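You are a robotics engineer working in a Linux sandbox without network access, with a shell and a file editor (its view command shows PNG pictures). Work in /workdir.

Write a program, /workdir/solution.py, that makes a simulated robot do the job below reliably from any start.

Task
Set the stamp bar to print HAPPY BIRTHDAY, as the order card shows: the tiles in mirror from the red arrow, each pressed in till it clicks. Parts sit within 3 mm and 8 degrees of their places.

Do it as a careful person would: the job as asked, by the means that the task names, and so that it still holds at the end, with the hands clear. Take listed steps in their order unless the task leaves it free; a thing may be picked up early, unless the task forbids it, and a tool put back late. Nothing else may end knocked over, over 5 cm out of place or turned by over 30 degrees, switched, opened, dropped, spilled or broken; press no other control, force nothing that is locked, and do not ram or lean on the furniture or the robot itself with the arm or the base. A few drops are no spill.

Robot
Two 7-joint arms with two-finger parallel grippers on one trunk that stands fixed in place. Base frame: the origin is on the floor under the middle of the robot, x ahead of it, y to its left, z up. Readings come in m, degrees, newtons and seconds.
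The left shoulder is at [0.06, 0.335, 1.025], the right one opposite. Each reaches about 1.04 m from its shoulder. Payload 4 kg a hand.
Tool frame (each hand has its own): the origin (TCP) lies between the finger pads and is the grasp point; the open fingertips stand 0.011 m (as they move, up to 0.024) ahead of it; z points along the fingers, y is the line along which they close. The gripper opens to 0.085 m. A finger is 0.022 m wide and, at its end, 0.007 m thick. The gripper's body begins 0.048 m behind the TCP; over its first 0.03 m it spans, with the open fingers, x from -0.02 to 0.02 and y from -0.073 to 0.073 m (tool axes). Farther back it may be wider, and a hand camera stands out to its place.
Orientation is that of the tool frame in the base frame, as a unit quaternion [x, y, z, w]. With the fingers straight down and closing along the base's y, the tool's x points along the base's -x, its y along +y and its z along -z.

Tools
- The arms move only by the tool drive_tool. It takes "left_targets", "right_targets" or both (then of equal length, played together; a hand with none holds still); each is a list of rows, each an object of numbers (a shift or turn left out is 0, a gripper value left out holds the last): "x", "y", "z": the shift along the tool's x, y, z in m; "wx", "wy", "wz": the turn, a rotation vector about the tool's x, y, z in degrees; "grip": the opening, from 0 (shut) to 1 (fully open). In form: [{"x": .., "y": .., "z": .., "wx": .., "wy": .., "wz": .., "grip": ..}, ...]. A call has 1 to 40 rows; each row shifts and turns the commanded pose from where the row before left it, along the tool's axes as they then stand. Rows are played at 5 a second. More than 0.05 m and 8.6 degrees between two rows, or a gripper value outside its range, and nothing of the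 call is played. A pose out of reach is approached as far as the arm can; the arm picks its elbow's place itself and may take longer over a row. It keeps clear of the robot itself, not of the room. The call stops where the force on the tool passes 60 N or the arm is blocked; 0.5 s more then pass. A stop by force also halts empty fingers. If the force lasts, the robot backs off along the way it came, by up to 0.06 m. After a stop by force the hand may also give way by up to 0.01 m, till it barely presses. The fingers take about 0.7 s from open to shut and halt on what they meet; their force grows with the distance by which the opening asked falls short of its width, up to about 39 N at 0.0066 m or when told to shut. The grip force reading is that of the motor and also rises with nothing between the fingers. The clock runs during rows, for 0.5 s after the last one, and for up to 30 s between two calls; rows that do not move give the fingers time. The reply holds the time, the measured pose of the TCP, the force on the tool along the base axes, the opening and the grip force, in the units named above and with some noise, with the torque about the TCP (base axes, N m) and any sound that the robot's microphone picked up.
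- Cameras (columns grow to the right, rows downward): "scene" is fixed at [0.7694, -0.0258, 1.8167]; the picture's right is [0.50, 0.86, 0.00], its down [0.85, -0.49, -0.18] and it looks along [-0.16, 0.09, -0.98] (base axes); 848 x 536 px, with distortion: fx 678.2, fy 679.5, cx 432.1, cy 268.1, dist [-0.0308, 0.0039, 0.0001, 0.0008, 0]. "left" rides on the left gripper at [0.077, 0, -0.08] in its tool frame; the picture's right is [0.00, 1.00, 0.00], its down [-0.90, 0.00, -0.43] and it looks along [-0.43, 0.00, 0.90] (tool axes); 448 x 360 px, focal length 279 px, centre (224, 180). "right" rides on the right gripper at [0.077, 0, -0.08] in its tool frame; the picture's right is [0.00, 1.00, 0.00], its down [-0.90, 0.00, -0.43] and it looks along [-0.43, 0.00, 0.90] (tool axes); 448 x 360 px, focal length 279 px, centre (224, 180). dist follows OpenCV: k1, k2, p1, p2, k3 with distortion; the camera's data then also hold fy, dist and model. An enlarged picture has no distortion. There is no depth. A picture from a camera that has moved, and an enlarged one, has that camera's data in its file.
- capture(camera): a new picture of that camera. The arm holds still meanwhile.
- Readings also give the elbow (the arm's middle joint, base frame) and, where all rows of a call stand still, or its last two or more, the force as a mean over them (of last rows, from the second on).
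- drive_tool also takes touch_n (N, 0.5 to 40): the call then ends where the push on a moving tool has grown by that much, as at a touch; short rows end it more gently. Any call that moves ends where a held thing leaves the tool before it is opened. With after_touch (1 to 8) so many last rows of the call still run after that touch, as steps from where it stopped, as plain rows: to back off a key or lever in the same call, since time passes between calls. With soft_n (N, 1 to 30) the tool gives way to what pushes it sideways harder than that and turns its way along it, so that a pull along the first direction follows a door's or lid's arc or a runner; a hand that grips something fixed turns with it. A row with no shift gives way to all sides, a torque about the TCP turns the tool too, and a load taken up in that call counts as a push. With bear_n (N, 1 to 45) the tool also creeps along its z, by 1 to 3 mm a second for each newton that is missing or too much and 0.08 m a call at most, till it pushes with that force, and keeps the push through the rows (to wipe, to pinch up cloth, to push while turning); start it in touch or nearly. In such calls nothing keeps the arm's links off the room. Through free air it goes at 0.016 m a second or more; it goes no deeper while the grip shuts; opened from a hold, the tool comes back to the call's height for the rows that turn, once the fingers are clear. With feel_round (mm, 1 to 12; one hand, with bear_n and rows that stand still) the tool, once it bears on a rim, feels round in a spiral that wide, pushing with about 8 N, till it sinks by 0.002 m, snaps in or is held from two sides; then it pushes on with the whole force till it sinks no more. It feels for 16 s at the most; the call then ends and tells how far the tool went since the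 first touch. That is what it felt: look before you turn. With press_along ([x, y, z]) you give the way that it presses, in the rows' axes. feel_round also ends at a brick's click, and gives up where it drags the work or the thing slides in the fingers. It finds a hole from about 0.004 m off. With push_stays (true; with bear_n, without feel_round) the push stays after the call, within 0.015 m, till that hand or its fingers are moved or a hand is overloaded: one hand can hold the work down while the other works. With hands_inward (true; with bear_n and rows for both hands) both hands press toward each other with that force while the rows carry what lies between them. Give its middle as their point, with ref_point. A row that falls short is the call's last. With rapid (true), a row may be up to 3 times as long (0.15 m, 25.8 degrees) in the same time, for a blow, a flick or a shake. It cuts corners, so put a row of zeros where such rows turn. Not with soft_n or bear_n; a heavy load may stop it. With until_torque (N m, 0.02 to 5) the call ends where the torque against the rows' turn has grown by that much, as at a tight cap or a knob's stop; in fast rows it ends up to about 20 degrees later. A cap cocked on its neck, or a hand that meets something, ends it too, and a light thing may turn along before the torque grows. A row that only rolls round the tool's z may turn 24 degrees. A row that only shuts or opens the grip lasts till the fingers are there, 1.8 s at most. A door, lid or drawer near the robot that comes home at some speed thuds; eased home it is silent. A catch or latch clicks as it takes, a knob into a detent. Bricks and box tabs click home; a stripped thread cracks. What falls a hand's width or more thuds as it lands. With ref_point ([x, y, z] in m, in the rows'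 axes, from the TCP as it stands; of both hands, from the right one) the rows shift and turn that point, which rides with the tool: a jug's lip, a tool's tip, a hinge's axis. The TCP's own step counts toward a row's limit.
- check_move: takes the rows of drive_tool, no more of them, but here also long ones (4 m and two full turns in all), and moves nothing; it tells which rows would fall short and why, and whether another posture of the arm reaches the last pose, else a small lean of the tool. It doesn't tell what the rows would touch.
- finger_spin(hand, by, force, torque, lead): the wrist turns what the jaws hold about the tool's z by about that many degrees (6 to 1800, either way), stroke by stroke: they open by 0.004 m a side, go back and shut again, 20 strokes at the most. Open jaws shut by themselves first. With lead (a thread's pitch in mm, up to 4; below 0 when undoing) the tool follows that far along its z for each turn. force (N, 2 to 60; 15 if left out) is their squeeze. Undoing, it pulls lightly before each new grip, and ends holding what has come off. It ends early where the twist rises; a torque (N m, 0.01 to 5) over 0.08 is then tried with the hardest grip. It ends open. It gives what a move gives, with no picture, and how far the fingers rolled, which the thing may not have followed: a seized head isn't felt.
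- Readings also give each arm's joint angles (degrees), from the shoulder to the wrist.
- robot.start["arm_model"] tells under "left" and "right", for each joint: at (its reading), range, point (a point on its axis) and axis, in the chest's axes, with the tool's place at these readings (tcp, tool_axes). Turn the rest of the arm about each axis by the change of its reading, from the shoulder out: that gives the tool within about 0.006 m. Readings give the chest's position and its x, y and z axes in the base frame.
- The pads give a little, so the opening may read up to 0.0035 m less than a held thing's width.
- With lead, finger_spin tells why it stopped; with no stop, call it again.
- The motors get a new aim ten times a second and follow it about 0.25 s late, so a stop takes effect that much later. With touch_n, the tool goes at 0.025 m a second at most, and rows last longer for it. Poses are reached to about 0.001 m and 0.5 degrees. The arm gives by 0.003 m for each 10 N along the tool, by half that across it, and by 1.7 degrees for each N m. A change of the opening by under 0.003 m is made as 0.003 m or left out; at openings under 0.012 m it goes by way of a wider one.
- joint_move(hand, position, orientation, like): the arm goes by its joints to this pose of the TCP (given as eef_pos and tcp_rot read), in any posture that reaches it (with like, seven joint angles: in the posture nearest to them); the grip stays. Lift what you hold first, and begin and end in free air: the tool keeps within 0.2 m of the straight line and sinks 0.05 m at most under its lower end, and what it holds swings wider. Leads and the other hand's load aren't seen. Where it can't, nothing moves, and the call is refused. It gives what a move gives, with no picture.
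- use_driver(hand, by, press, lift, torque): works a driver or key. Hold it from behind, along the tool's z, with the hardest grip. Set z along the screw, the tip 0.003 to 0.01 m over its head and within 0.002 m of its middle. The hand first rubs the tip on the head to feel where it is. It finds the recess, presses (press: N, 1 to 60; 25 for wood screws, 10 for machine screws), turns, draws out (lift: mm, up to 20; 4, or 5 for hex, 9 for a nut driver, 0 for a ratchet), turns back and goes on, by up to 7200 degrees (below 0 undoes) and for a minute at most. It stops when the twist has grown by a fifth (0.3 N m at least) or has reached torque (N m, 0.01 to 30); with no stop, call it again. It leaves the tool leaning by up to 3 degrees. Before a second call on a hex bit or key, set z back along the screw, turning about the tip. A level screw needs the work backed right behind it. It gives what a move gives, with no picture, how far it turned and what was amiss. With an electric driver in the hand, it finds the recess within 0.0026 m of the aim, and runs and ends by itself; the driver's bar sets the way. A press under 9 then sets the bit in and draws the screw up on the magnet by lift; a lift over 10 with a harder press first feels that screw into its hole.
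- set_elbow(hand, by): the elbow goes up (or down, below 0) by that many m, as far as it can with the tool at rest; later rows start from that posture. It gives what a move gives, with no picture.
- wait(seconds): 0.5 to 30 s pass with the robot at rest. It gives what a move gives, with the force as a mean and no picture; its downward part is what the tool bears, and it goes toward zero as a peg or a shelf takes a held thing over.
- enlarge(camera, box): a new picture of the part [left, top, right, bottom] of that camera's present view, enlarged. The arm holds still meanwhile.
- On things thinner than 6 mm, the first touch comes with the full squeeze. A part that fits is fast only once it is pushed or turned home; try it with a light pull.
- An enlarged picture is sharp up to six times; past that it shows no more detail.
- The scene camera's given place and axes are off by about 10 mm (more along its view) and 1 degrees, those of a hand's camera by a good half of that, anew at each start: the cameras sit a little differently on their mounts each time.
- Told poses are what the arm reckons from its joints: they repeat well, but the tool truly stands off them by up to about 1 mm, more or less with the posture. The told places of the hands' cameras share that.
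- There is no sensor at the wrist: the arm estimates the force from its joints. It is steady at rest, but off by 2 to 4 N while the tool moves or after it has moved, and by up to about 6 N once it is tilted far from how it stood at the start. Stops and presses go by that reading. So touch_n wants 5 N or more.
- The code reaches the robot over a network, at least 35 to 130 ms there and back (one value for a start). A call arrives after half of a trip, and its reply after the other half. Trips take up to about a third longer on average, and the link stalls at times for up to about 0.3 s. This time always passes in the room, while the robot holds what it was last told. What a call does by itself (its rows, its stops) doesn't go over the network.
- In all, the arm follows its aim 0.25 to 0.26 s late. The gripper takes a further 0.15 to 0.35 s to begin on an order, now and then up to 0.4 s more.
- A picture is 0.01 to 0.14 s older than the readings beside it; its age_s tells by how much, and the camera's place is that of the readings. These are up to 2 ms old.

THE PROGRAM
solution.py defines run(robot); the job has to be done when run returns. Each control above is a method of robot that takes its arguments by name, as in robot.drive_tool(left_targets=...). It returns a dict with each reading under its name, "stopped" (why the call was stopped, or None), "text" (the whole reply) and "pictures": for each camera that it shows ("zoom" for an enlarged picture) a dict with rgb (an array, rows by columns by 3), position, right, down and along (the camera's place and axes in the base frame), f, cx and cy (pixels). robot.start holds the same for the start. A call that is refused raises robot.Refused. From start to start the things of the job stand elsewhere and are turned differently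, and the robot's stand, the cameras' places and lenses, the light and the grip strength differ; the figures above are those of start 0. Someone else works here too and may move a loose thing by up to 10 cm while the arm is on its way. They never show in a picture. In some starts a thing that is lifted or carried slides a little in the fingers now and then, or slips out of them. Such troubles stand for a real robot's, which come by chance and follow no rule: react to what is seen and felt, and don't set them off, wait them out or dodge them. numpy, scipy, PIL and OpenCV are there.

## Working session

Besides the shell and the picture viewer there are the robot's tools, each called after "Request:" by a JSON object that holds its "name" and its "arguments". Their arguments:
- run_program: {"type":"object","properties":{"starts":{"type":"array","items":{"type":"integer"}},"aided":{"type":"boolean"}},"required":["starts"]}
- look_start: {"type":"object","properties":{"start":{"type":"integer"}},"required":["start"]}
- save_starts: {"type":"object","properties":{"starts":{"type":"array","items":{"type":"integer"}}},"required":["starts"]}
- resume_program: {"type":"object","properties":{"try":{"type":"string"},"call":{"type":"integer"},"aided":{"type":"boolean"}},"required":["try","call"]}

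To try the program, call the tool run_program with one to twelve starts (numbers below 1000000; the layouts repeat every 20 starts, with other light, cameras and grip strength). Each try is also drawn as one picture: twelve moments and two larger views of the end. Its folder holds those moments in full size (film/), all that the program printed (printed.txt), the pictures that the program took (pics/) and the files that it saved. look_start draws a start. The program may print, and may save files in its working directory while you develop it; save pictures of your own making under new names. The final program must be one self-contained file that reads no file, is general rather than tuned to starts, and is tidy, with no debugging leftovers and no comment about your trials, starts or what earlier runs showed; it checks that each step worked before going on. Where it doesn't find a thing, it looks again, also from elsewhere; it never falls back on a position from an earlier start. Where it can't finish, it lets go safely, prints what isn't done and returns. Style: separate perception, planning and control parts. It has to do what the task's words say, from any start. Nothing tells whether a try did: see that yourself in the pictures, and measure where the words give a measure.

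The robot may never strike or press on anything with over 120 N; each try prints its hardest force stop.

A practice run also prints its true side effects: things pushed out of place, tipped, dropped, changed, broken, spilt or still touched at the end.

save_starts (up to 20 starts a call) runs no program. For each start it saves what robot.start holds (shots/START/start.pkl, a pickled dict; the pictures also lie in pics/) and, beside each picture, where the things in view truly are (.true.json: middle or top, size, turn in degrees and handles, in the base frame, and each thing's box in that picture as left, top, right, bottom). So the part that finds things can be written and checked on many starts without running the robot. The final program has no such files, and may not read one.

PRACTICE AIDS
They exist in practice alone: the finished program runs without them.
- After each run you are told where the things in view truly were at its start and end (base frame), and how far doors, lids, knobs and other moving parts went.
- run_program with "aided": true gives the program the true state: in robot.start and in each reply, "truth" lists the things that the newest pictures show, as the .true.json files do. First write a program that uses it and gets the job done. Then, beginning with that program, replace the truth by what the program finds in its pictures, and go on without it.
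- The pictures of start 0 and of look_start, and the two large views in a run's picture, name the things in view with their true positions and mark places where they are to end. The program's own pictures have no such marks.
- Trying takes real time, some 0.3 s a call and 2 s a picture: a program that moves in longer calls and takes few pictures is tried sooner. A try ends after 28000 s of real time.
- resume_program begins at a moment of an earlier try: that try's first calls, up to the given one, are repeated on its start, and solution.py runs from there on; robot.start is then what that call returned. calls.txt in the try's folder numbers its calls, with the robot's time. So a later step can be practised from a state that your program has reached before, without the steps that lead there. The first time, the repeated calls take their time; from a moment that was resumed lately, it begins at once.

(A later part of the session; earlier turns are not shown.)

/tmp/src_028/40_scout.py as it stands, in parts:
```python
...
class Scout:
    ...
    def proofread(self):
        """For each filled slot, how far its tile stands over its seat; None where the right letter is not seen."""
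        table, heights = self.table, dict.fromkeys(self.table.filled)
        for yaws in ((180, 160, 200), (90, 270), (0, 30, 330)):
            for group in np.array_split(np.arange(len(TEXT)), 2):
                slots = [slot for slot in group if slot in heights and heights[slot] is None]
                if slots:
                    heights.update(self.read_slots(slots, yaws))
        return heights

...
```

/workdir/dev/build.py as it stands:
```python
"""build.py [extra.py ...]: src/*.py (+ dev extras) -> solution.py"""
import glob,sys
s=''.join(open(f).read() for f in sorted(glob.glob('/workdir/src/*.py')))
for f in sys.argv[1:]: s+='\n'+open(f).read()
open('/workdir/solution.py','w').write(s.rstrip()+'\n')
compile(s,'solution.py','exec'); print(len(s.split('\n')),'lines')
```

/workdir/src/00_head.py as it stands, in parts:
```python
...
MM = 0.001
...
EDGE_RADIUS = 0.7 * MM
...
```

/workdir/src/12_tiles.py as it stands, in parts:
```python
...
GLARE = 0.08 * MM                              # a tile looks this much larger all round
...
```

```bash
cd /workdir && cat src/12_tiles.py
```

```text
# =============================================================================
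# Perception: tiles
# =============================================================================

GLYPH_STEP, GLYPH_HALF = 0.1 * MM, 16.0 * MM
RESTING_SLACK = (0.03, 0.03, 0.3 * MM, 0.01, 0.01, 0.5)            # along and about the base's axes
GLARE = 0.08 * MM                              # a tile looks this much larger all round


@functools.cache
def glyph_field(letter):
    """Distance from the letter's strokes (below 0 within them) on a grid over the tile's face."""
    ticks = np.arange(-GLYPH_HALF, GLYPH_HALF + GLYPH_STEP / 2, GLYPH_STEP)
    grid = np.stack(np.meshgrid(ticks, ticks), axis=-1)
    distance = np.full(grid.shape[:2], np.inf)
    for line in GLYPHS[letter]:
        nodes = np.reshape(line, (-1, 2)) * MM
        for a, b in zip(nodes, nodes[1:]):
            share = np.clip((grid - a) @ (b - a) / ((b - a) @ (b - a)), 0.0, 1.0)
            distance = np.minimum(distance, np.linalg.norm(grid - a - share[..., None] * (b - a), axis=-1))
    return (distance - STROKE_RADIUS).astype(np.float32)


def glyph_distance(letter, points):
    field_ = glyph_field(letter)
    index = np.clip(np.round((points[..., :2] + GLYPH_HALF) / GLYPH_STEP).astype(int), 0, len(field_) - 1)
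    return field_[index[..., 1], index[..., 0]]


def relief_clearance(letter, points, eye):
    """How far the rays from the eye through the points pass from the raised letter."""
    ray = eye - points
    ray = ray / np.where(np.abs(ray[:, 2:]) < 1e-4, 1e-4, ray[:, 2:])
    heights = np.linspace(0.0, TILE_RELIEF[1, 2], 4)
    return glyph_distance(letter, points[:, None] + ray[:, None] * (heights - points[:, 2:])[..., None]).min(axis=1)


@functools.cache
def glyph_outline(letter):
    """Points on the sides of the letter's strokes, with the ways along and out of them."""
    points, along = [], []
    for line in GLYPHS[letter]:
        nodes = np.reshape(line, (-1, 2)) * MM
        for a, b in zip(nodes, nodes[1:]):
            way = np.append(unit(b - a), 0.0)
            count = max(2, round(np.linalg.norm(b - a) / MM))
            for share, side in itertools.product((np.arange(count) + 0.5) / count, (-1, 1)):
                points.append(np.append(a + share * (b - a), 0.0))
                along.append(side * way)
            points += [np.append(a, 0.0), np.append(b, 0.0)]
            along += [np.cross(way, Z), np.cross(Z, way)]
    outward = np.cross(along, Z)
    points = np.array(points) + STROKE_RADIUS * outward
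    keep = glyph_distance(letter, points + 0.8 * MM * outward) > 0.68 * MM
    return points[keep], np.array(along)[keep], outward[keep]


def glyph_edges(letter, eye):
    """Where the raised letter stands out against the tile's face."""
    points, along, outward = glyph_outline(letter)
    wall_seen = np.sum((eye - points) * outward, axis=1) > 0
    points = points + np.where(wall_seen, 0.0, TILE_RELIEF[1, 2])[:, None] * Z
    beside = points + 0.7 * MM * outward
    behind = beside - (eye - beside) * (beside[:, 2:] / max(eye[2], 1e-4))
    keep = (relief_clearance(letter, beside, eye) > 0.3 * MM) & (unit(eye)[2] > 0.3)
    keep &= (np.abs(behind[:, :2]) < TILE_BODY[1, :2]).all(axis=1)
    return Edges.seen_from(eye, points, along, outward, DARK_INSIDE).only(keep)


def box_edge_samples(box, spacing):
    """Points on the axes of a box's rounded edges, with the way along and the two faces that meet there."""
    core, axes, rows = grown(box, -EDGE_RADIUS), np.eye(3), []
    for i, a, b in itertools.product(range(3), (0, 1), (0, 1)):
        j, k = (i + 1) % 3, (i + 2) % 3
        count = max(3, round((core[1, i] - core[0, i]) / spacing))
        for s in np.linspace(core[0, i] + 0.8 * MM, core[1, i] - 0.8 * MM, count):
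            point = s * axes[i] + core[a, j] * axes[j] + core[b, k] * axes[k]
            rows.append([point, axes[i], (2 * a - 1) * axes[j], (2 * b - 1) * axes[k]])
    return np.array(rows)


@functools.cache
def block_samples(spacing):
    foot = box_edge_samples(TILE_FOOT, spacing)
    foot = foot[np.maximum(foot[:, 2, 2], foot[:, 3, 2]) < 0.5]
    return box_edge_samples(TILE_BODY, spacing), foot


def block_edges(eye, spacing=1.2 * MM):
    """The visible edges of a tile's body and foot."""
    parts = []
    for samples, other in zip(block_samples(spacing), (TILE_FOOT, TILE_BODY)):
        points, along, first, second = samples.transpose(1, 0, 2)
        sight = unit(eye - points)
        facing = np.stack([np.sum(sight * first, axis=1), np.sum(sight * second, axis=1)])
        kind = np.where(facing.min(axis=0) > 0, CREASE, OUTLINE)
        edges = Edges.seen_from(eye, points, along, first + second, kind)
        way_out = np.where(kind[:, None] == CREASE, unit(first + second), edges.across)
        edges.points = points + (EDGE_RADIUS + GLARE) * way_out
        keep = (facing.max(axis=0) > 0) & ((kind == OUTLINE) | (facing.min(axis=0) > 0.12))
        keep &= ~hidden_by(other, edges.points, eye)
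        parts.append(edges.only(keep))
    return Edges.joined(parts)


def tile_model(letter):
    """Edge model of a tile; with no letter, of its body and foot alone."""
    def model(eye):
        block = block_edges(eye)
        if letter is None or unit(eye)[2] < 0.3:
            return block.only(~hidden_by(TILE_RELIEF, block.points, eye))
        block = block.only((relief_clearance(letter, block.points, eye) > 0.5 * MM) | (block.points[:, 2] < -2 * MM))
        return Edges.joined([block, glyph_edges(letter, eye)])
    return model


@functools.cache
def face_samples():
    """Points on the tile's faces, away from their edges, with the faces' normals."""
    points, normals = [], []
    for box, i, side in itertools.product((TILE_BODY, TILE_FOOT), range(3), (0, 1)):
        ticks = [np.linspace(lo + 1.5 * MM, hi - 1.5 * MM, round((hi - lo) / (2.5 * MM))) for lo, hi in box.T]
        ticks[i] = [box[side, i]]
        face = list(itertools.product(*ticks))
        points += face
        normals += [(2 * side - 1) * np.eye(3)[i]] * len(face)
    points, normals = np.array(points), np.array(normals)
    outside = np.minimum(*(box_distance(b, points + 0.5 * MM * normals) for b in (TILE_BODY, TILE_FOOT))) > 0
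    return points[outside], normals[outside]


def colours_at(view, pose, points):
    """The colours at those of a thing's points that the view shows, and which they are."""
    world = carry(pose, points)
    pixels = view.project(world)
    shown = view.shows(pixels) & view.unblocked(world)
    return (view.sample(pixels[shown]) if shown.any() else np.zeros((0, 3))), shown


def bare_faces(eye, facing):
    """The points, with their normals, on the faces that face the eye so well and that nothing of the tile hides."""
    points, normals = face_samples()
    seen = np.sum(unit(eye - points) * normals, axis=1) > facing
    for box in (TILE_BODY, TILE_FOOT, grown(TILE_RELIEF, 0.5 * MM)):
        seen &= ~hidden_by(box, points + 0.1 * MM * normals, eye)
    return points[seen], normals[seen]


def pink_share(views, pose):
    """Share of the tile's bare faces that look an even pale pink (or are burnt out white)."""
    votes = []
    for view in views:
        points, normals = bare_faces(carry(inverse(pose), view.eye), 0.2)
        colour, shown = colours_at(view, pose, points)
        for face in (colour[normals[shown, axis] != 0] for axis in range(3)):
            if len(face):
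                red, _ = view.tints(face)
                votes += list(view.pale_pink(face) & (red < np.median(red) + 0.17))
    return np.mean(votes) if votes else 0.0


def relief_redness(views, pose):
    """How much redder than the body the raised letter is; None if no view shows it."""
    grid = np.array(list(itertools.product(np.linspace(-6.5, 6.5, 9), np.linspace(-9.5, 9.5, 11), [1.2]))) * MM
    values = []
    for view in views:
        seen = ~hidden_by(grown(TILE_BODY, 0.5 * MM), grid, carry(inverse(pose), view.eye))
        colour, _ = colours_at(view, pose, grid[seen])
        if len(colour) > 40:
            values.append(np.percentile(view.pinkness(colour), 85))
    return max(values) if values else None


def read_letter(views, pose):
    """The letter on a tile at this pose: (letter, pose turned to suit it, likeness, lead over the next)."""
    grid = np.array(list(itertools.product(np.linspace(-8.8, 8.8, 30), np.linspace(-12, 12, 40), [0.0]))) * MM
    half_turn = np.array([-1.0, -1.0, 1.0])
    likeness, weight = {}, 0.0
    for view in views:
        eye = carry(inverse(pose), view.eye)
        colour, shown = colours_at(view, pose, grid)
        if unit(eye)[2] < 0.4 or shown.mean() < 0.8:
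            continue
        redness = view.tints(colour)[0]
        redness = np.minimum(redness, np.percentile(redness, 85))
        weight += unit(eye)[2] ** 2
        for letter, turned in itertools.product(GLYPHS, (False, True)):
            if not (turned and letter in HALF_TURN_ALIKE):
                flip = half_turn if turned else 1.0
                ink = np.clip(0.5 - relief_clearance(letter, grid[shown] * flip, eye * flip) / MM, 0.0, 1.0)
                score = unit(ink - ink.mean()) @ unit(redness - redness.mean())
                likeness[letter, turned] = likeness.get((letter, turned), 0.0) + score * unit(eye)[2] ** 2
    if not likeness:
        return None, pose, 0.0, 0.0
    first, second = sorted(likeness, key=likeness.get, reverse=True)[:2]
    pose = pose @ pose_of(axes=about(Z, 180.0 * first[1]))
    return first[0], pose, likeness[first] / weight, (likeness[first] - likeness[second]) / weight


@dataclass(eq=False)
class Tile:
    pose: np.ndarray
    letter: str = None          # None while its face has not been read
    quality: float = 0.0
    checked: bool = False       # seen from two places, close up

    @property
    def middle(self):
        return carry(self.pose, TILE_MIDDLE)

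    @property
    def tilt(self):
        return angle_between(self.pose[:3, 2], Z)

    @property
    def lowest(self):
        return lowest_point(self.pose)

    @property
    def sure(self):
        return self.checked or self.quality > 0.9

    def touches(self, points):
        """Which of the points may lie on this tile."""
        local = carry(inverse(self.pose), points)
        return np.minimum(box_distance(TILE_BODY, local), box_distance(TILE_FOOT, local)) < 14 * MM


TILE_CORNERS = np.vstack([corners(box) for box in (TILE_BODY, TILE_FOOT, TILE_RELIEF)])


def lowest_point(pose):
    return carry(pose, TILE_CORNERS)[:, 2].min()


def jogs(view, pose):
    """The pose and some near it, in case a fit has caught on a wrong edge."""
    ray, pivot = pose[:3, 3] - view.eye, pose_of(TILE_MIDDLE)
    turns = [pose_of(axes=about(axis, turn)) for axis in (X, Y) for turn in (-12.0, 12.0)]
    return [shifted(pose, share * ray) for share in (0.0, 0.05, -0.05)] + [pose @ pivot @ t @ inverse(pivot) for t in turns]


def lettered_tile(views, pose, letter, **limits):
    """The tile near a pose that shows this letter, or None."""
    best = None
    for start in jogs(views[-1], pose):
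        pose, found = fit_pose(views, tile_model(letter), start, (2.0, 1.4, 1.0, 0.7), **limits)
        read, turned, likeness, lead = read_letter(views, pose)
        outline, strokes = (support(found, pose, [kind])[0] for kind in (OUTLINE, DARK_INSIDE))
        quality = 0.2 + (likeness + strokes + outline + 0.3 * support(found, pose, [CREASE], 0.6 * MM)[0]) / 3.3
        if (read == letter and gap_between(turned, pose)[1] < 90 and likeness > 0.8 and lead > 0.02 and strokes > 0.55
                and outline > 0.25 and (quality > 1.07 or pink_share(views, pose) > 0.75)
                and not (best and best.quality > quality)):
            best = Tile(pose, letter, quality)
            if outline > 0.55:
                break
    return best


def settle_tile(views, pose, letter, reaches=(2.5, 1.6, 1.0, 0.7), **limits):
    """Fits a tile from a rough pose, reads it and rates the fit; None if it is no tile.

    Where the views do not show its face, it keeps the letter given.
    """
    pose, found = fit_pose(views, tile_model(letter), pose, reaches, **limits)
    read, turned, likeness, _ = read_letter(views, pose)
    if read is not None:
        if likeness < 0.55:
            return None
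        if tile := lettered_tile(views, turned, read, **limits):
            return tile
        letter = None
    outline, count = support(found, pose, [OUTLINE])
    pink, redness = pink_share(views, pose), relief_redness(views, pose)
    quality = (2.0 * outline + 0.5 * support(found, pose, [CREASE], 0.6 * MM)[0] + pink) / 3.5
    good = count > 45 and quality > 0.72 and pink > 0.9 and (redness is None or redness > 0.25)
    return Tile(pose, letter, quality) if good else None


def spread_of(points):
    """Middle of a plane point set, and the matrix that stretches a round set to its shape."""
    values, vectors = np.linalg.eigh(np.cov(points.T))
    return points.mean(axis=0), vectors @ np.diag(np.sqrt(np.maximum(values, 1e-12))) @ vectors.T


def signature(points):
    """Rings-by-sectors histogram of a point set that has been made round."""
    radius, angle = np.linalg.norm(points, axis=1), np.arctan2(points[:, 1], points[:, 0])
    counts = np.histogram2d(radius, angle, (10, 72), ((0.0, 3.0), (-np.pi, np.pi)))[0]
    counts = ndimage.gaussian_filter(counts, (0.6, 1.8), mode=("constant", "wrap"))
    counts = counts / np.sqrt(np.arange(10) + 1.0)[:, None]
    counts -= 0.7 * counts.mean(axis=1, keepdims=True)
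    return counts / np.linalg.norm(counts)


@functools.cache
def glyph_signature(letter):
    rows, columns = np.nonzero(glyph_field(letter)[::2, ::2] < 0.3 * MM)
    points = np.column_stack([columns, rows]) * 2 * GLYPH_STEP - GLYPH_HALF
    middle, shape = spread_of(points)
    return middle, shape, np.fft.rfft(signature((points - middle) @ np.linalg.inv(shape)))


def letter_guesses(view, pixels, z):
    """Rough (letter, pose) pairs for a red blob that may be a letter at about height z."""
    spot = view.at_height(pixels.mean(axis=0), z)
    sight = unit(view.eye - spot)
    facing = rotation(unit(np.cross(Z, sight)) * np.radians(angle_between(Z, sight)))
    rays = view.at_height(pixels, z) - view.eye
    points = ((rays * ((spot - view.eye) @ sight / (rays @ sight))[:, None] + view.eye - spot) @ facing)[:, :2]
    middle, shape = spread_of(points)
    seen = np.fft.rfft(signature((points - middle) @ np.linalg.inv(shape)))
    ranked = []
    for letter in GLYPHS:
        _, own_shape, own = glyph_signature(letter)
        likeness = np.fft.irfft(seen * np.conj(own)).sum(axis=0)
        for sector in np.nonzero((likeness >= np.roll(likeness, 1)) & (likeness > np.roll(likeness, -1)))[0]:
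            warp = shape @ about(Z, 5.0 * sector)[:2, :2] @ np.linalg.inv(own_shape)
            large, small = np.linalg.svd(warp)[1]
            if likeness[sector] > 0.6 and 0.85 < large < 1.25 and small > 0.4:
                ranked.append((likeness[sector], letter, warp))
    for _, letter, warp in sorted(ranked, key=lambda entry: -entry[0])[:2]:
        u, (large, small), vt = np.linalg.svd(warp)
        lean = np.sqrt(1.0 - (small / large) ** 2) * vt[1]
        columns = [np.vstack([warp / large, sign * lean]) for sign in (1.0, -1.0)]
        options = [facing @ np.column_stack([c[:, 0], c[:, 1], np.cross(c[:, 0], c[:, 1])]) for c in columns]
        options.sort(key=lambda axes: -axes[2, 2])
        level = about(Z, np.degrees(np.arctan2(*(options[0][1::-1, 0] + options[0][:2, 1] * [-1, 1]))))
        for axes in [level] * bool(options[0][2, 2] > 0.8) + options:
            yield letter, pose_of(spot - axes @ np.append(glyph_signature(letter)[0], MM), axes)


def tiles_by_letter(view, z):
    """Tiles whose letter shows in the view; z is roughly the height of the letters."""
    pink = view.pinkness(view.colour).astype(np.float32)
    tiles, tried = [], []
    for level in (0.3, 0.2, 0.45):
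        count, labels, stats, middles = cv2.connectedComponentsWithStats((pink > level).astype(np.uint8))
        for k in range(1, count):
            spot = view.at_height(middles[k], z)
            per_mm = view.f * MM / np.linalg.norm(spot - view.eye)
            area = stats[k, cv2.CC_STAT_AREA] / per_mm ** 2
            whole = view.shows(np.array([stats[k, :2], stats[k, :2] + stats[k, 2:4] - 1])).all()
            known = any(np.linalg.norm(view.project(t.pose[:3, 3]) - middles[k]) < 10 * per_mm for t in tiles)
            again = any(np.linalg.norm(spot - s) < 0.6 * MM and 0.7 < area / a < 1.4 for s, a in tried)
            if known or again or not whole or not 30 < area < 300 or stats[k, 2:4].max() > 32 * per_mm:
                continue
            tried.append((spot, area))
            pixels = np.argwhere(labels == k)[:, ::-1]
            best = None
            for letter, pose in letter_guesses(view, pixels, z):
                tile = settle_tile([view], pose, letter)
                if tile and tile.letter and read_letter([view], tile.pose)[0] and not (best and best.quality > tile.quality):
                    best = tile
                if best and best.quality > 1.08:
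                    break
            tiles += [best] if best else []
    return tiles


@functools.cache
def resting_axes():
    """For each way that a tile can lean, its axes all round; a half turn of the letter makes no difference."""
    level = [[about(Z, yaw) @ about(X, flip) for yaw in range(0, 180, 12)] for flip in (0, 180)]
    leans = [about(Y, 90), about(X, 90), about(X, 52), about(Y, 62), about(X, 25), about(Y, 28)]
    return level + [[about(Z, yaw) @ lean for yaw in range(0, 360, 12)] for lean in leans]


class ShapeFinder:
    """Rates the places in a view by how well a tile's outline and bare faces fit there."""
    PAD, WAYS = 48, 12

    def __init__(self, view, table_z, known):
        self.view, self.table_z = view, table_z
        self.shrink = min(1.0, np.linalg.norm(view.at_height(view.size / 2.0, table_z) - view.eye) / (view.f * MM))
        small = cv2.resize(view.colour, None, fx=self.shrink, fy=self.shrink, interpolation=cv2.INTER_AREA)
        pink = view.pinkness(small)
        pale = view.pale_pink(small).astype(np.float32)
        tinted = ((pink > 0.04) & (small[..., 1] > 25)).astype(np.float32)
        for tile in known:
            hull = cv2.convexHull(np.round(view.project(carry(tile.pose, TILE_CORNERS)) * self.shrink).astype(np.int32))
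            for mask in (pale, tinted):
                cv2.fillConvexPoly(mask, hull, 0.0)
        self.room = (cv2.blur(pale, (13, 13)) > 0.5) & (cv2.blur(tinted, (31, 31)) > 0.02)
        channels = np.dstack([np.log(small[..., 1] + 25.0), 2.0 * np.clip(pink, 0.0, 0.15)]).astype(np.float32)
        dx, dy = cv2.Sobel(channels, -1, 1, 0) / 8.0, cv2.Sobel(channels, -1, 0, 1) / 8.0
        strongest = (dx ** 2 + dy ** 2).argmax(axis=2)[..., None]
        dx, dy = np.take_along_axis(dx, strongest, 2)[..., 0], np.take_along_axis(dy, strongest, 2)[..., 0]
        size, way = np.hypot(dx, dy), np.arctan2(dy, dx)
        edged = size / (size + 0.03)
        layers = [(edged * np.cos(way - np.pi * k / self.WAYS) ** 12).astype(np.float32) for k in range(self.WAYS)]
        self.layers = [np.pad(0.5 * (layer + cv2.dilate(layer, np.ones((3, 3)))), self.PAD) for layer in layers]
        self.bare = np.pad(pale * (1.0 - edged), self.PAD)

    def resting_at(self, pixel, axes):
        """The pose with these axes in which a tile rests on the table with its middle at that pixel."""
        pose = pose_of(self.view.at_height(pixel, self.table_z + 0.011) - axes @ TILE_MIDDLE, axes)
        return grounded(self.view, pose, self.table_z)

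    def scores(self, pixel, axes):
        """How well a tile with these axes fits at each cell, if it looks as it would at that pixel."""
        view, pose, (height, width) = self.view, self.resting_at(pixel, axes), self.room.shape

        def total(layers, points):
            shifts = np.clip(np.round((view.project(points) - pixel) * self.shrink).astype(int), -self.PAD, self.PAD)
            return sum(layer[v:v + height, u:u + width] for layer, (u, v) in zip(layers, shifts + self.PAD))

        eye = carry(inverse(pose), view.eye)
        edges, faces = block_edges(eye, 3.5 * MM).moved(pose), carry(pose, bare_faces(eye, 0.4)[0][::5])
        normals = view.project(edges.points + MM * edges.across) - view.project(edges.points)
        ways = np.round(np.arctan2(normals[:, 1], normals[:, 0]) * self.WAYS / np.pi).astype(int) % self.WAYS
        outline = edges.kind == OUTLINE
        fit = total([self.layers[k] for k in ways[outline]], edges.points[outline]) / (outline.sum() + 4.0)
        return fit * np.sqrt((total(itertools.repeat(self.bare), faces) + 1.0) / (len(faces) + 2.0)) * self.room

    def best_of(self, scores):
        _, score, _, cell = cv2.minMaxLoc(scores)
        return score, (np.array(cell) + 0.5) / self.shrink - 0.5

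    def around(self, pixel, radius):
        rows, columns = np.indices(self.room.shape)
        return np.hypot(columns - pixel[0] * self.shrink, rows - pixel[1] * self.shrink) < radius

    def places(self):
        """The few pixels at which a tile is likeliest to lie."""
        scores = np.max([self.scores(self.view.size / 2.0, axes) for ways in resting_axes()[1:5] for axes in ways], axis=0)
        least = max(0.2, 0.75 * scores.max())
        for _ in range(3):
            score, pixel = self.best_of(scores)
            if score > least:
                yield pixel
            scores *= ~self.around(pixel, 20.0)

    def guesses(self, pixel):
        """The likeliest poses of a tile near that pixel."""
        near, ranked = self.around(pixel, 9.0), []
        for ways in resting_axes():
            fits = [(*self.best_of(self.scores(pixel, axes) * near), axes) for axes in ways]
            ranked += [fit for k, fit in enumerate(fits) if fit[0] >= max(fits[k - 1][0], fits[(k + 1) % len(fits)][0])]
        return [self.resting_at(place, axes) for _, place, axes in sorted(ranked, key=lambda fit: -fit[0])[:10]]


def grounded(view, pose, z):
    """The tile's pose, moved along the line of sight until it rests at that height."""
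    ray = pose[:3, 3] - view.eye
    return shifted(pose, ray * (z - lowest_point(pose)) / ray[2])


def tiles_by_shape(view, table_z, known):
    """Tiles whose letter does not show well, found by their body and foot."""
    def rested(pose, reaches):
        pose, found = fit_pose([view], tile_model(None), pose, reaches, RESTING_SLACK, pose[:3, :3].T)
        return support(found, pose, [OUTLINE], 0.6 * MM)[0] * pink_share([view], pose), pose

    finder, tiles = ShapeFinder(view, table_z, known), []
    for pixel in finder.places() if finder.room.any() else ():
        fits = sorted((rested(pose, (3.0, 2.2, 1.5)) for pose in finder.guesses(pixel)), key=lambda fit: -fit[0])
        fits += [rested(grounded(view, pose @ pose_of(2.0 * MM * way), table_z), (1.5, 1.2))
                 for _, pose in fits[:2] for way in (Y, -Y, Z, -Z)]
        for _, pose in sorted(fits, key=lambda fit: -fit[0])[:5]:
            if tile := settle_tile([view], pose, None, (1.5, 1.0, 0.7)):
                if not tile.letter and -0.015 < tile.lowest - table_z < 0.0:
                    tile.pose = grounded(view, tile.pose, table_z)
                tiles.append(tile)
                if tile.quality > 0.95:
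                    break
    return tiles


def distinct(tiles):
    """The best of each group of sightings that are of one tile."""
    kept = []
    for tile in sorted(tiles, key=lambda t: -t.quality):
        if all(np.linalg.norm(tile.middle - other.middle) > 0.015 for other in kept):
            kept.append(tile)
    return kept


def tiles_in(view, table_z):
    """The tiles in an enlarged view. The card's printed letters are left out: they lie too low."""
    def standing(tiles):
        return [t for t in tiles if -0.006 < t.lowest - table_z < 0.045]

    tiles = standing(tiles_by_letter(view, table_z + 0.021))
    return distinct(tiles + standing(tiles_by_shape(view, table_z, tiles)))


def triangulated(views, guesses, table_z):
    """The tiles that two views agree on, from guesses at them. The first view's place may be slightly off."""
    tiles = []
    for guess in guesses:
        model = tile_model(guess.letter)
        pose, _ = fit_pose(views, model, guess.pose, (4.0, 2.5, 1.6))
        first, last = (fit_pose([v], model, pose, (1.6, 1.0), slack=(0.2 * MM,) * 3 + (0.003,) * 3)[0] for v in views)
        disagreement = np.clip(last[:3, 3] - first[:3, 3], -1.5 * MM, 1.5 * MM)
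        tile = settle_tile([views[0].moved(disagreement), views[1]], last, guess.letter, (1.6, 1.0, 0.7))
        if tile and tile.lowest > table_z - 0.005:
            tile.checked = True
            tiles.append(tile)
    return distinct(tiles)


def height_in_slot(view, seat, letter):
    """How far a tile stands over its seat; None if the view does not show that letter there."""
    pose, found = fit_pose([view], tile_model(letter), seat, (2.5, 1.6, 1.0, 0.7),
                           slack=(0.03 * MM, 0.03 * MM, 0.01, 0.003, 0.003, 0.02))
    share, count = support(found, pose, [DARK_INSIDE], 0.6 * MM)
    return carry(inverse(seat), pose[:3, 3])[2] if share > 0.6 and count > 20 else None


def centred(tool):
    """A tool's pose in a tile's frame, once the shut pads have squared the tile and drawn it to their middle."""
    closing = np.round(tool[:3, 1])
    return pose_of(tool[:3, 3] * (1.0 - np.abs(closing)), rotation(np.cross(tool[:3, 1], closing)) @ tool[:3, :3])


def grasp_seen(view, tool, expected, letter):
    """The tool's pose in the frame of the tile that it holds, or None if the view shows no such tile.

    One view tells little of distance, so the tile is taken to sit as expected unless it has clearly slid.
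    """
    def fitted(shift_x, shift_z, turn, play, twist):
        pivot = pose_of(0.8 * FINGERTIP * Z)
        slide = pivot @ pose_of([shift_x * MM, 0.0, shift_z * MM], about(Y, turn)) @ inverse(pivot)
        slack = np.abs(expected[:3, :3]) @ [[play, 0.002], [0.2 * MM, twist], [play, 0.002]]
        pose, found = fit_pose([view], tile_model(letter), tool @ slide @ inverse(expected), (3.0, 2.0, 1.2, 0.8, 0.8),
                               slack=slack.T.ravel())
        share, count = support(found, pose, [OUTLINE, CREASE, DARK_INSIDE])
        return inverse(pose) @ tool, share * (count > 40 and pink_share([view], pose) > 0.7)

    view.blockers = []
    seen, share = fitted(0, 0, 0, 0.25 * MM, 0.008)
    if share < 0.68 or gap_between(inverse(seen), inverse(expected))[0] > 1.2 * MM:
        slides = [(0, 0, 0), (0, 4, 0), (0, -4, 0), (3, 2, 0), (-3, -2, 0), (0, 8, 0),
                  *itertools.product((0,), (0, 4), (12, -12, 25, -25, 40, -40))]
        other, rival = max((fitted(*slide, 1.5 * MM, 0.1) for slide in slides), key=lambda entry: entry[1])
        seen, share = (other, rival) if rival > share + 0.06 else (seen, share)
    return seen if share > 0.5 else None


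def pink_spots(view, table_z):
    """Places on the table that look pink in a wide view and are worth a closer look."""
    colour = cv2.GaussianBlur(view.colour, (0, 0), 1.0)
    pink = view.pinkness(colour)
    red, blue = view.tints(colour)
    cloth = cv2.morphologyEx(((pink > 0.2) & (blue > 0.2)).astype(np.uint8), cv2.MORPH_OPEN, np.ones((9, 9)))
    wood = ((blue < -0.12) & (red > 0.05) & (pink < 0.0) & (colour[..., 1] > 50)).astype(np.uint8)
    other = cv2.dilate(cloth | cv2.morphologyEx(wood, cv2.MORPH_OPEN, np.ones((2, 2))), np.ones((9, 9)))
    grey = np.log(colour[..., 1] + 20.0)
    edged = cv2.morphologyEx(grey, cv2.MORPH_GRADIENT, np.ones((15, 15))) > 0.35
    strength = (pink * (colour[..., 1] + 8.0) * (1 - other) * edged * clear_of_fingers()).astype(np.float32)
    pixels = np.argwhere((strength >= cv2.dilate(strength, np.ones((9, 9)))) & (strength > 6.5))[:, ::-1]
    spots = view.at_height(pixels[view.shows(pixels, 12.0)], table_z + 0.018)
    within = ((spots[:, :2] > WORK_AREA[0]) & (spots[:, :2] < WORK_AREA[1])).all(axis=1)
    return spots[within & (np.linalg.norm(spots - view.eye, axis=1) < 0.62)]
```

```bash
cd /workdir && python - <<'E'
def rep(p,a,b):
    s=open(p).read(); assert a in s,(p,a); open(p,'w').write(s.replace(a,b))
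rep('src/12_tiles.py',"        u, (large, small), vt = np.linalg.svd(warp)","        _, (large, small), vt = np.linalg.svd(warp)")
rep('src/12_tiles.py',"GLARE = 0.08 * MM ","SWELL = 0.08 * MM ")
rep('src/12_tiles.py',"(EDGE_RADIUS + GLARE)","(EDGE_RADIUS + SWELL)")
rep('src/40_scout.py',"        table, heights = self.table, dict.fromkeys(self.table.filled)\n","        heights = dict.fromkeys(self.table.filled)\n")
E
grep -n "GLARE" src/*.py dev/*.py; cat src/11_bar.py src/13_cloud.py
```

```text
# =============================================================================
# Perception: the bar, and the cameras' mounts
# =============================================================================

SLOT_EDGES = polygon_samples(rectangle(SLOT_MOUTH / 2), 2.0 * MM, 1.5 * MM)
LEVEL_SLACK = (5 * MM, 5 * MM, 0.2 * MM, 0.002, 0.002, 0.02)      # for a bar that may have slid over the table


def seat_in_bar(slot):
    """Pose in the bar's frame of a tile that is home in that slot."""
    return pose_of([SLOT_X[slot], 0.0, SEATED_Z])


def bar_model(filled=()):
    """Edge model of the bar: the mouths of its empty slots and the letters in the filled ones."""
    points, along, outward = SLOT_EDGES
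    empty = [k for k in range(len(TEXT)) if k not in filled]
    mouths = (points[None] + SLOT_X[empty, None, None] * X).reshape(-1, 3)
    along, outward = np.tile(along, (len(empty), 1)), np.tile(outward, (len(empty), 1))

    def model(eye):
        edges = Edges.seen_from(eye, mouths, along, outward, DARK_INSIDE)
        letters = []
        for k in filled:
            seat = seat_in_bar(k)
            local_eye = eye - seat[:3, 3]
            edges = edges.only(~hidden_by(grown(TILE_BODY, 1.5 * MM), edges.points - seat[:3, 3], local_eye))
            letter = glyph_edges(TEXT[k], local_eye)
            letters.append(letter.only(slice(None, None, 3)).moved(seat))
        return Edges.joined([edges] + letters)

    return model


def comb_template(yaw, step):
    """Zero-mean pattern of the bright bar with its dark slots, turned by yaw."""
    half = np.abs(about(Z, yaw)[:2, :2]) @ (BAR_BOX[1, :2] + 2 * MM)
    x, y = np.meshgrid(*(np.arange(-n, n + 1) * step for n in np.ceil(half / step)))
    local = np.stack([x, y], axis=-1) @ about(Z, yaw)[:2, :2]
    slot = np.clip(np.round((SLOT_X[0] - local[..., 0]) / SLOT_PITCH), 0, len(TEXT) - 1).astype(int)
    off_x, off_y = np.abs(local[..., 0] - SLOT_X[slot]), np.abs(local[..., 1])
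    on_bar = (np.abs(local) < BAR_BOX[1, :2] - 3 * MM).all(axis=-1)
    dark = (off_x < SLOT_MOUTH[0] / 2) & (off_y < SLOT_MOUTH[1] / 2)
    bright = on_bar & ~dark
    rib = bright & (off_y < SLOT_MOUTH[1] / 2)
    pattern = bright / bright.sum() + rib / rib.sum() - 2.0 * dark / dark.sum()
    return pattern.astype(np.float32)


def arrow_redness(view, bar):
    """How red the bar is where its arrow should be; 0 if that is out of the picture."""
    spots = carry(bar, ARROW_SPOTS)
    pixels = view.project(spots)
    if not (view.shows(pixels) & view.unblocked(spots)).all():
        return 0.0
    red, _ = view.tints(view.sample(pixels))
    return float(np.median(red))


def search_bar(view, top_z, yaws, area):
    """The pose, with its middle in the area, at which the empty bar's pattern best fits a wide view."""
    step, pad = 2.0 * MM, 0.18
    low = area[0] - pad
    shape = np.ceil((area[1] - area[0] + 2 * pad) / step).astype(int)
    plane = pose_of([0.0, 0.0, top_z])
    grey = np.log(view.colour.min(axis=2) + 20.0)
    detail = np.clip(grey - cv2.GaussianBlur(grey, (0, 0), 6.0), -0.5, 0.5) * clear_of_fingers()
    flat = view.flatten(detail.astype(np.float32), plane, low, step, shape)
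    best, rim = (None, -np.inf), round(pad / step)
    for yaw in yaws:
        response = cv2.filter2D(flat, -1, comb_template(yaw, step), borderType=cv2.BORDER_CONSTANT)
        _, strength, _, cell = cv2.minMaxLoc(response[rim:-rim, rim:-rim])
        if strength > best[1]:
            best = (pose_of([*(area[0] + np.array(cell) * step), top_z], about(Z, yaw)), strength)
    return best[0]


def fit_bar(views, bar, filled=(), reaches=(4, 3, 2, 1.2, 0.8), slack=(0.03, 0.03, 0.01, 0.003, 0.01, 0.2)):
    """Refines the bar's pose: (pose, matches, share of its edges that were found)."""
    pose, found = fit_pose(views, bar_model(filled), bar, reaches, slack=slack)
    share, count = support(found, pose, [DARK_INSIDE], 0.6 * MM)
    return pose, found, share if count >= 30 else 0.0


def fit_empty_bar(view, rough):
    """Like fit_bar, from a pose that may be whole slots off; None unless an end of the row settles that."""
    rough, _, _ = fit_bar([view], rough)
    fits = [fit_bar([view], rough @ pose_of(k * SLOT_PITCH * X), reaches=(2, 1.2, 0.8)) for k in range(-2, 3)]
    merits = np.array([(share - 0.5) * len(found[0].points) for _, found, share in fits])
    second, first = np.argsort(merits)[-2:]
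    return fits[first] if fits[first][2] > 0.85 and merits[first] > merits[second] + 5.0 else None


def seek_bar(view, top_z, yaws, area):
    """The empty bar's fit in a wide view, or None. Till it is calibrated, a camera may misjudge its height."""
    errors = 0.05 * (view.eye[2] - top_z) * np.array([0, -1, 1, -2, 2, -3, 3])
    for error in errors[np.abs(errors) < 0.036]:
        if fit := fit_empty_bar(view, search_bar(view, top_z + error, yaws, area)):
            return fit
    return None


def find_bar(views, top_z):
    """The empty bar's pose from wide views, or None."""
    best = (None, 0.0)
    for view in views:
        if fit := seek_bar(view, top_z, np.arange(0.0, 180.0, 3.0), WORK_AREA):
            pose, found, share = fit
            for turned in (pose, pose @ pose_of(axes=about(Z, 180.0))):
                if arrow_redness(view, turned) > 0.15 and share * len(found[0].points) > best[1]:
                    best = (turned, share * len(found[0].points))
    return best[0]


def bar_confirmed(view, bar, filled, found):
    """Whether the view shows the arrow or set letters in their places, and not just slots, which are all alike."""
    on_letters = found[0].points[:, 2] > MM
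    misses = np.abs(found[0].misses(bar))[on_letters]
    if len(misses) >= 10:
        return np.mean(found[0].weights[on_letters] * (misses < max(0.7 * MM, found[0].pixel))) > 0.6
    return not filled and arrow_redness(view, bar) > 0.15


def bar_from_tiles(wide, close, tiles, filled, top_z):
    """The pose of a partly set bar, from tiles in a close view that may be some of its own; or None."""
    best = (None, 0.7)
    for tile, slot, turn in itertools.product(tiles, filled, (0.0, 180.0)):
        if tile.letter == TEXT[slot] and tile.tilt < 15.0 and (turn == 0.0 or tile.letter in HALF_TURN_ALIKE):
            axes = about(Z, turn + np.degrees(np.arctan2(tile.pose[1, 0], tile.pose[0, 0])))
            seat = pose_of(close.at_height(close.project(tile.pose[:3, 3]), top_z + SEATED_Z), axes)
            pose, _, _ = fit_bar([close], seat @ inverse(seat_in_bar(slot)), filled, slack=LEVEL_SLACK)
            pose, _, share = fit_bar([wide, close], pose, filled, slack=LEVEL_SLACK)
            best = max(best, (pose, share), key=lambda entry: entry[1])
    return best[0]


def sight_bar(view, bar):
    """The empty bar's matches in one wide view, from a pose that is right to a few centimetres; or None."""
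    yaws = np.degrees(np.arctan2(bar[1, 0], bar[0, 0])) + np.arange(-4.0, 5.0, 2.0)
    fit = seek_bar(view, bar[2, 3], yaws, bar[:2, 3] + [[-0.04], [0.04]])
    return fit[1][0] if fit else None


def fit_mount(camera, sightings, bar, top=None):
    """Sets a camera's mount so that its sightings of the bar agree; returns the bar's pose.

    top is a point of the bar's top that the hand has touched, if there is one.
    """
    spread = np.array([6 * MM, 6 * MM, 9 * MM] + [np.radians(0.7)] * 3)
    trust = [np.sqrt(m.weights / max(m.weights.sum(), 150.0)) / (0.001 * np.linalg.norm(m.view.eye - bar[:3, 3]))
             for m in sightings]

    def misses(x):
        camera.mount = nudged(np.eye(4), x[6:] * spread)
        pose = nudged(bar, x[:6] * spread)
        height = (pose[2, 3] - TABLE_Z + BAR_BOX[0, 2]) / (6 * MM)
        if top is not None:
            height = carry(inverse(pose), top)[2] / (0.2 * MM)
        plausible = [*x[6:], *(pose[:2, 2] / np.radians(1.0)), height]
        return np.concatenate([m.misses(pose) * t for m, t in zip(sightings, trust)] + [plausible, 0.1 * x[:6]])

    x = np.zeros(12)
    for _ in range(2):
        x = least_squares(misses, x, max_nfev=8).x
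        misses(x)
        pose = nudged(bar, x[:6] * spread)
        trust = [t / np.sqrt(1.0 + (m.misses(pose) / (1.5 * MM)) ** 2) for m, t in zip(sightings, trust)]
    return pose


def agreeing(camera, sightings, bar):
    """The sightings, without those that the others do not bear out."""
    def discord(some):
        pose = fit_mount(camera, some, bar)
        return max(np.abs(m.misses(pose)).mean() for m in some)

    while len(sightings) > 3 and discord(sightings) > 1.3 * MM:
        sightings = min(itertools.combinations(sightings, len(sightings) - 1), key=discord)
    return list(sightings)


# =============================================================================
# Perception: whatever else stands on the table
# =============================================================================

def stereo_points(view, partners):
    """Points on the edges in a wide view, in its camera's frame, by sweeping level planes.

    The partners are taken a few centimetres away, one sideways and one ahead.
    """
    def detail(v):
        grey = np.log(cv2.GaussianBlur(v.rgb.astype(np.float32).mean(axis=2), (0, 0), 0.7) + 20.0)
        return grey - cv2.GaussianBlur(grey, (0, 0), 2.5)

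    free = clear_of_fingers().astype(np.float32)
    own, others = detail(view), [np.dstack([detail(p), free]) for p in partners]
    drop = 1.0 / np.linspace(1.0 / (view.eye[2] + 0.3), 1.0 / 0.12, 160)
    energy = cv2.blur(own * own, (5, 5))
    costs = np.empty((len(drop),) + own.shape, np.float32)
    for k, z in enumerate(view.eye[2] - drop):
        plane = pose_of([0.0, 0.0, z])
        back = np.linalg.inv(view.homography(plane))
        total = 0.0
        for partner, image in zip(partners, others):
            warped = cv2.warpPerspective(image, partner.homography(plane) @ back, tuple(view.size),
                                         flags=cv2.INTER_LINEAR | cv2.WARP_INVERSE_MAP)
            cost = np.minimum(cv2.blur((warped[..., 0] - own) ** 2, (5, 5)) / (energy + 2e-4), 1.5)
            total = total + np.where(warped[..., 1] > 0.99, cost, 0.6)
        costs[k] = total / len(partners)
    rows, columns = np.nonzero((np.abs(own) > 0.03) & (energy > 0.03 ** 2) & (free > 0))
    curves = costs[:, rows, columns].T
    best = curves.argmin(axis=1)
    inner = np.clip(best, 1, len(drop) - 2)
    a, b, c = (curves[np.arange(len(best)), inner + k] for k in (-1, 0, 1))
    rival = np.where(np.abs(np.arange(len(drop)) - best[:, None]) > 4, curves, np.inf).min(axis=1)
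    sure = (best == inner) & (b < 0.36) & (rival > 1.5 * b + 0.08)
    index = inner + 0.5 * (a - c) / np.maximum(a + c - 2.0 * b, 1e-6)
    heights = view.eye[2] - 1.0 / np.interp(index, np.arange(len(drop)), 1.0 / drop)
    points = view.at_height(np.column_stack([columns, rows])[sure], heights[sure, None])
    points = points[(np.linalg.norm(points - view.eye, axis=1) < 0.75) & (points[:, 2] > TABLE_Z - 0.04)]
    return carry(inverse(view.pose), points)


def thinned(points, size):
    """One point, the mean, for each cube of that size."""
    _, which, count = np.unique(np.floor(points / size).astype(int), axis=0, return_inverse=True, return_counts=True)
    return np.column_stack([np.bincount(which.ravel(), column) for column in points.T]) / count[:, None]


def merge_scans(scans, agreement):
    """The points of (view, points) scans that a scan from elsewhere bears out, or that lie thick."""
    clouds = []
    for view, points in scans:
        cloud = carry(view.pose, points)
        near = ((cloud[:, :2] > WORK_AREA[0] - 0.1) & (cloud[:, :2] < WORK_AREA[1] + 0.15)).all(axis=1)
        clouds.append(cloud[near])
    trees = [cKDTree(cloud) for cloud in clouds]
    kept = []
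    for k, cloud in enumerate(clouds):
        votes = sum(np.isfinite(tree.query(cloud, k=[3], distance_upper_bound=agreement)[0][:, 0])
                    for j, tree in enumerate(trees) if j != k)
        dense = trees[k].query_ball_point(cloud, 0.01, return_length=True)
        kept.append(cloud[dense >= np.where(votes > 0, 8, 36)])
    return thinned(np.concatenate(kept), 0.004)
```

```bash
cd /workdir && python dev/build.py && cp solution.py dev/clean_v1.py && md5sum solution.py
```

```text
2780 lines
c57090cf6be69b96eebbc4a025bd2185  solution.py
```

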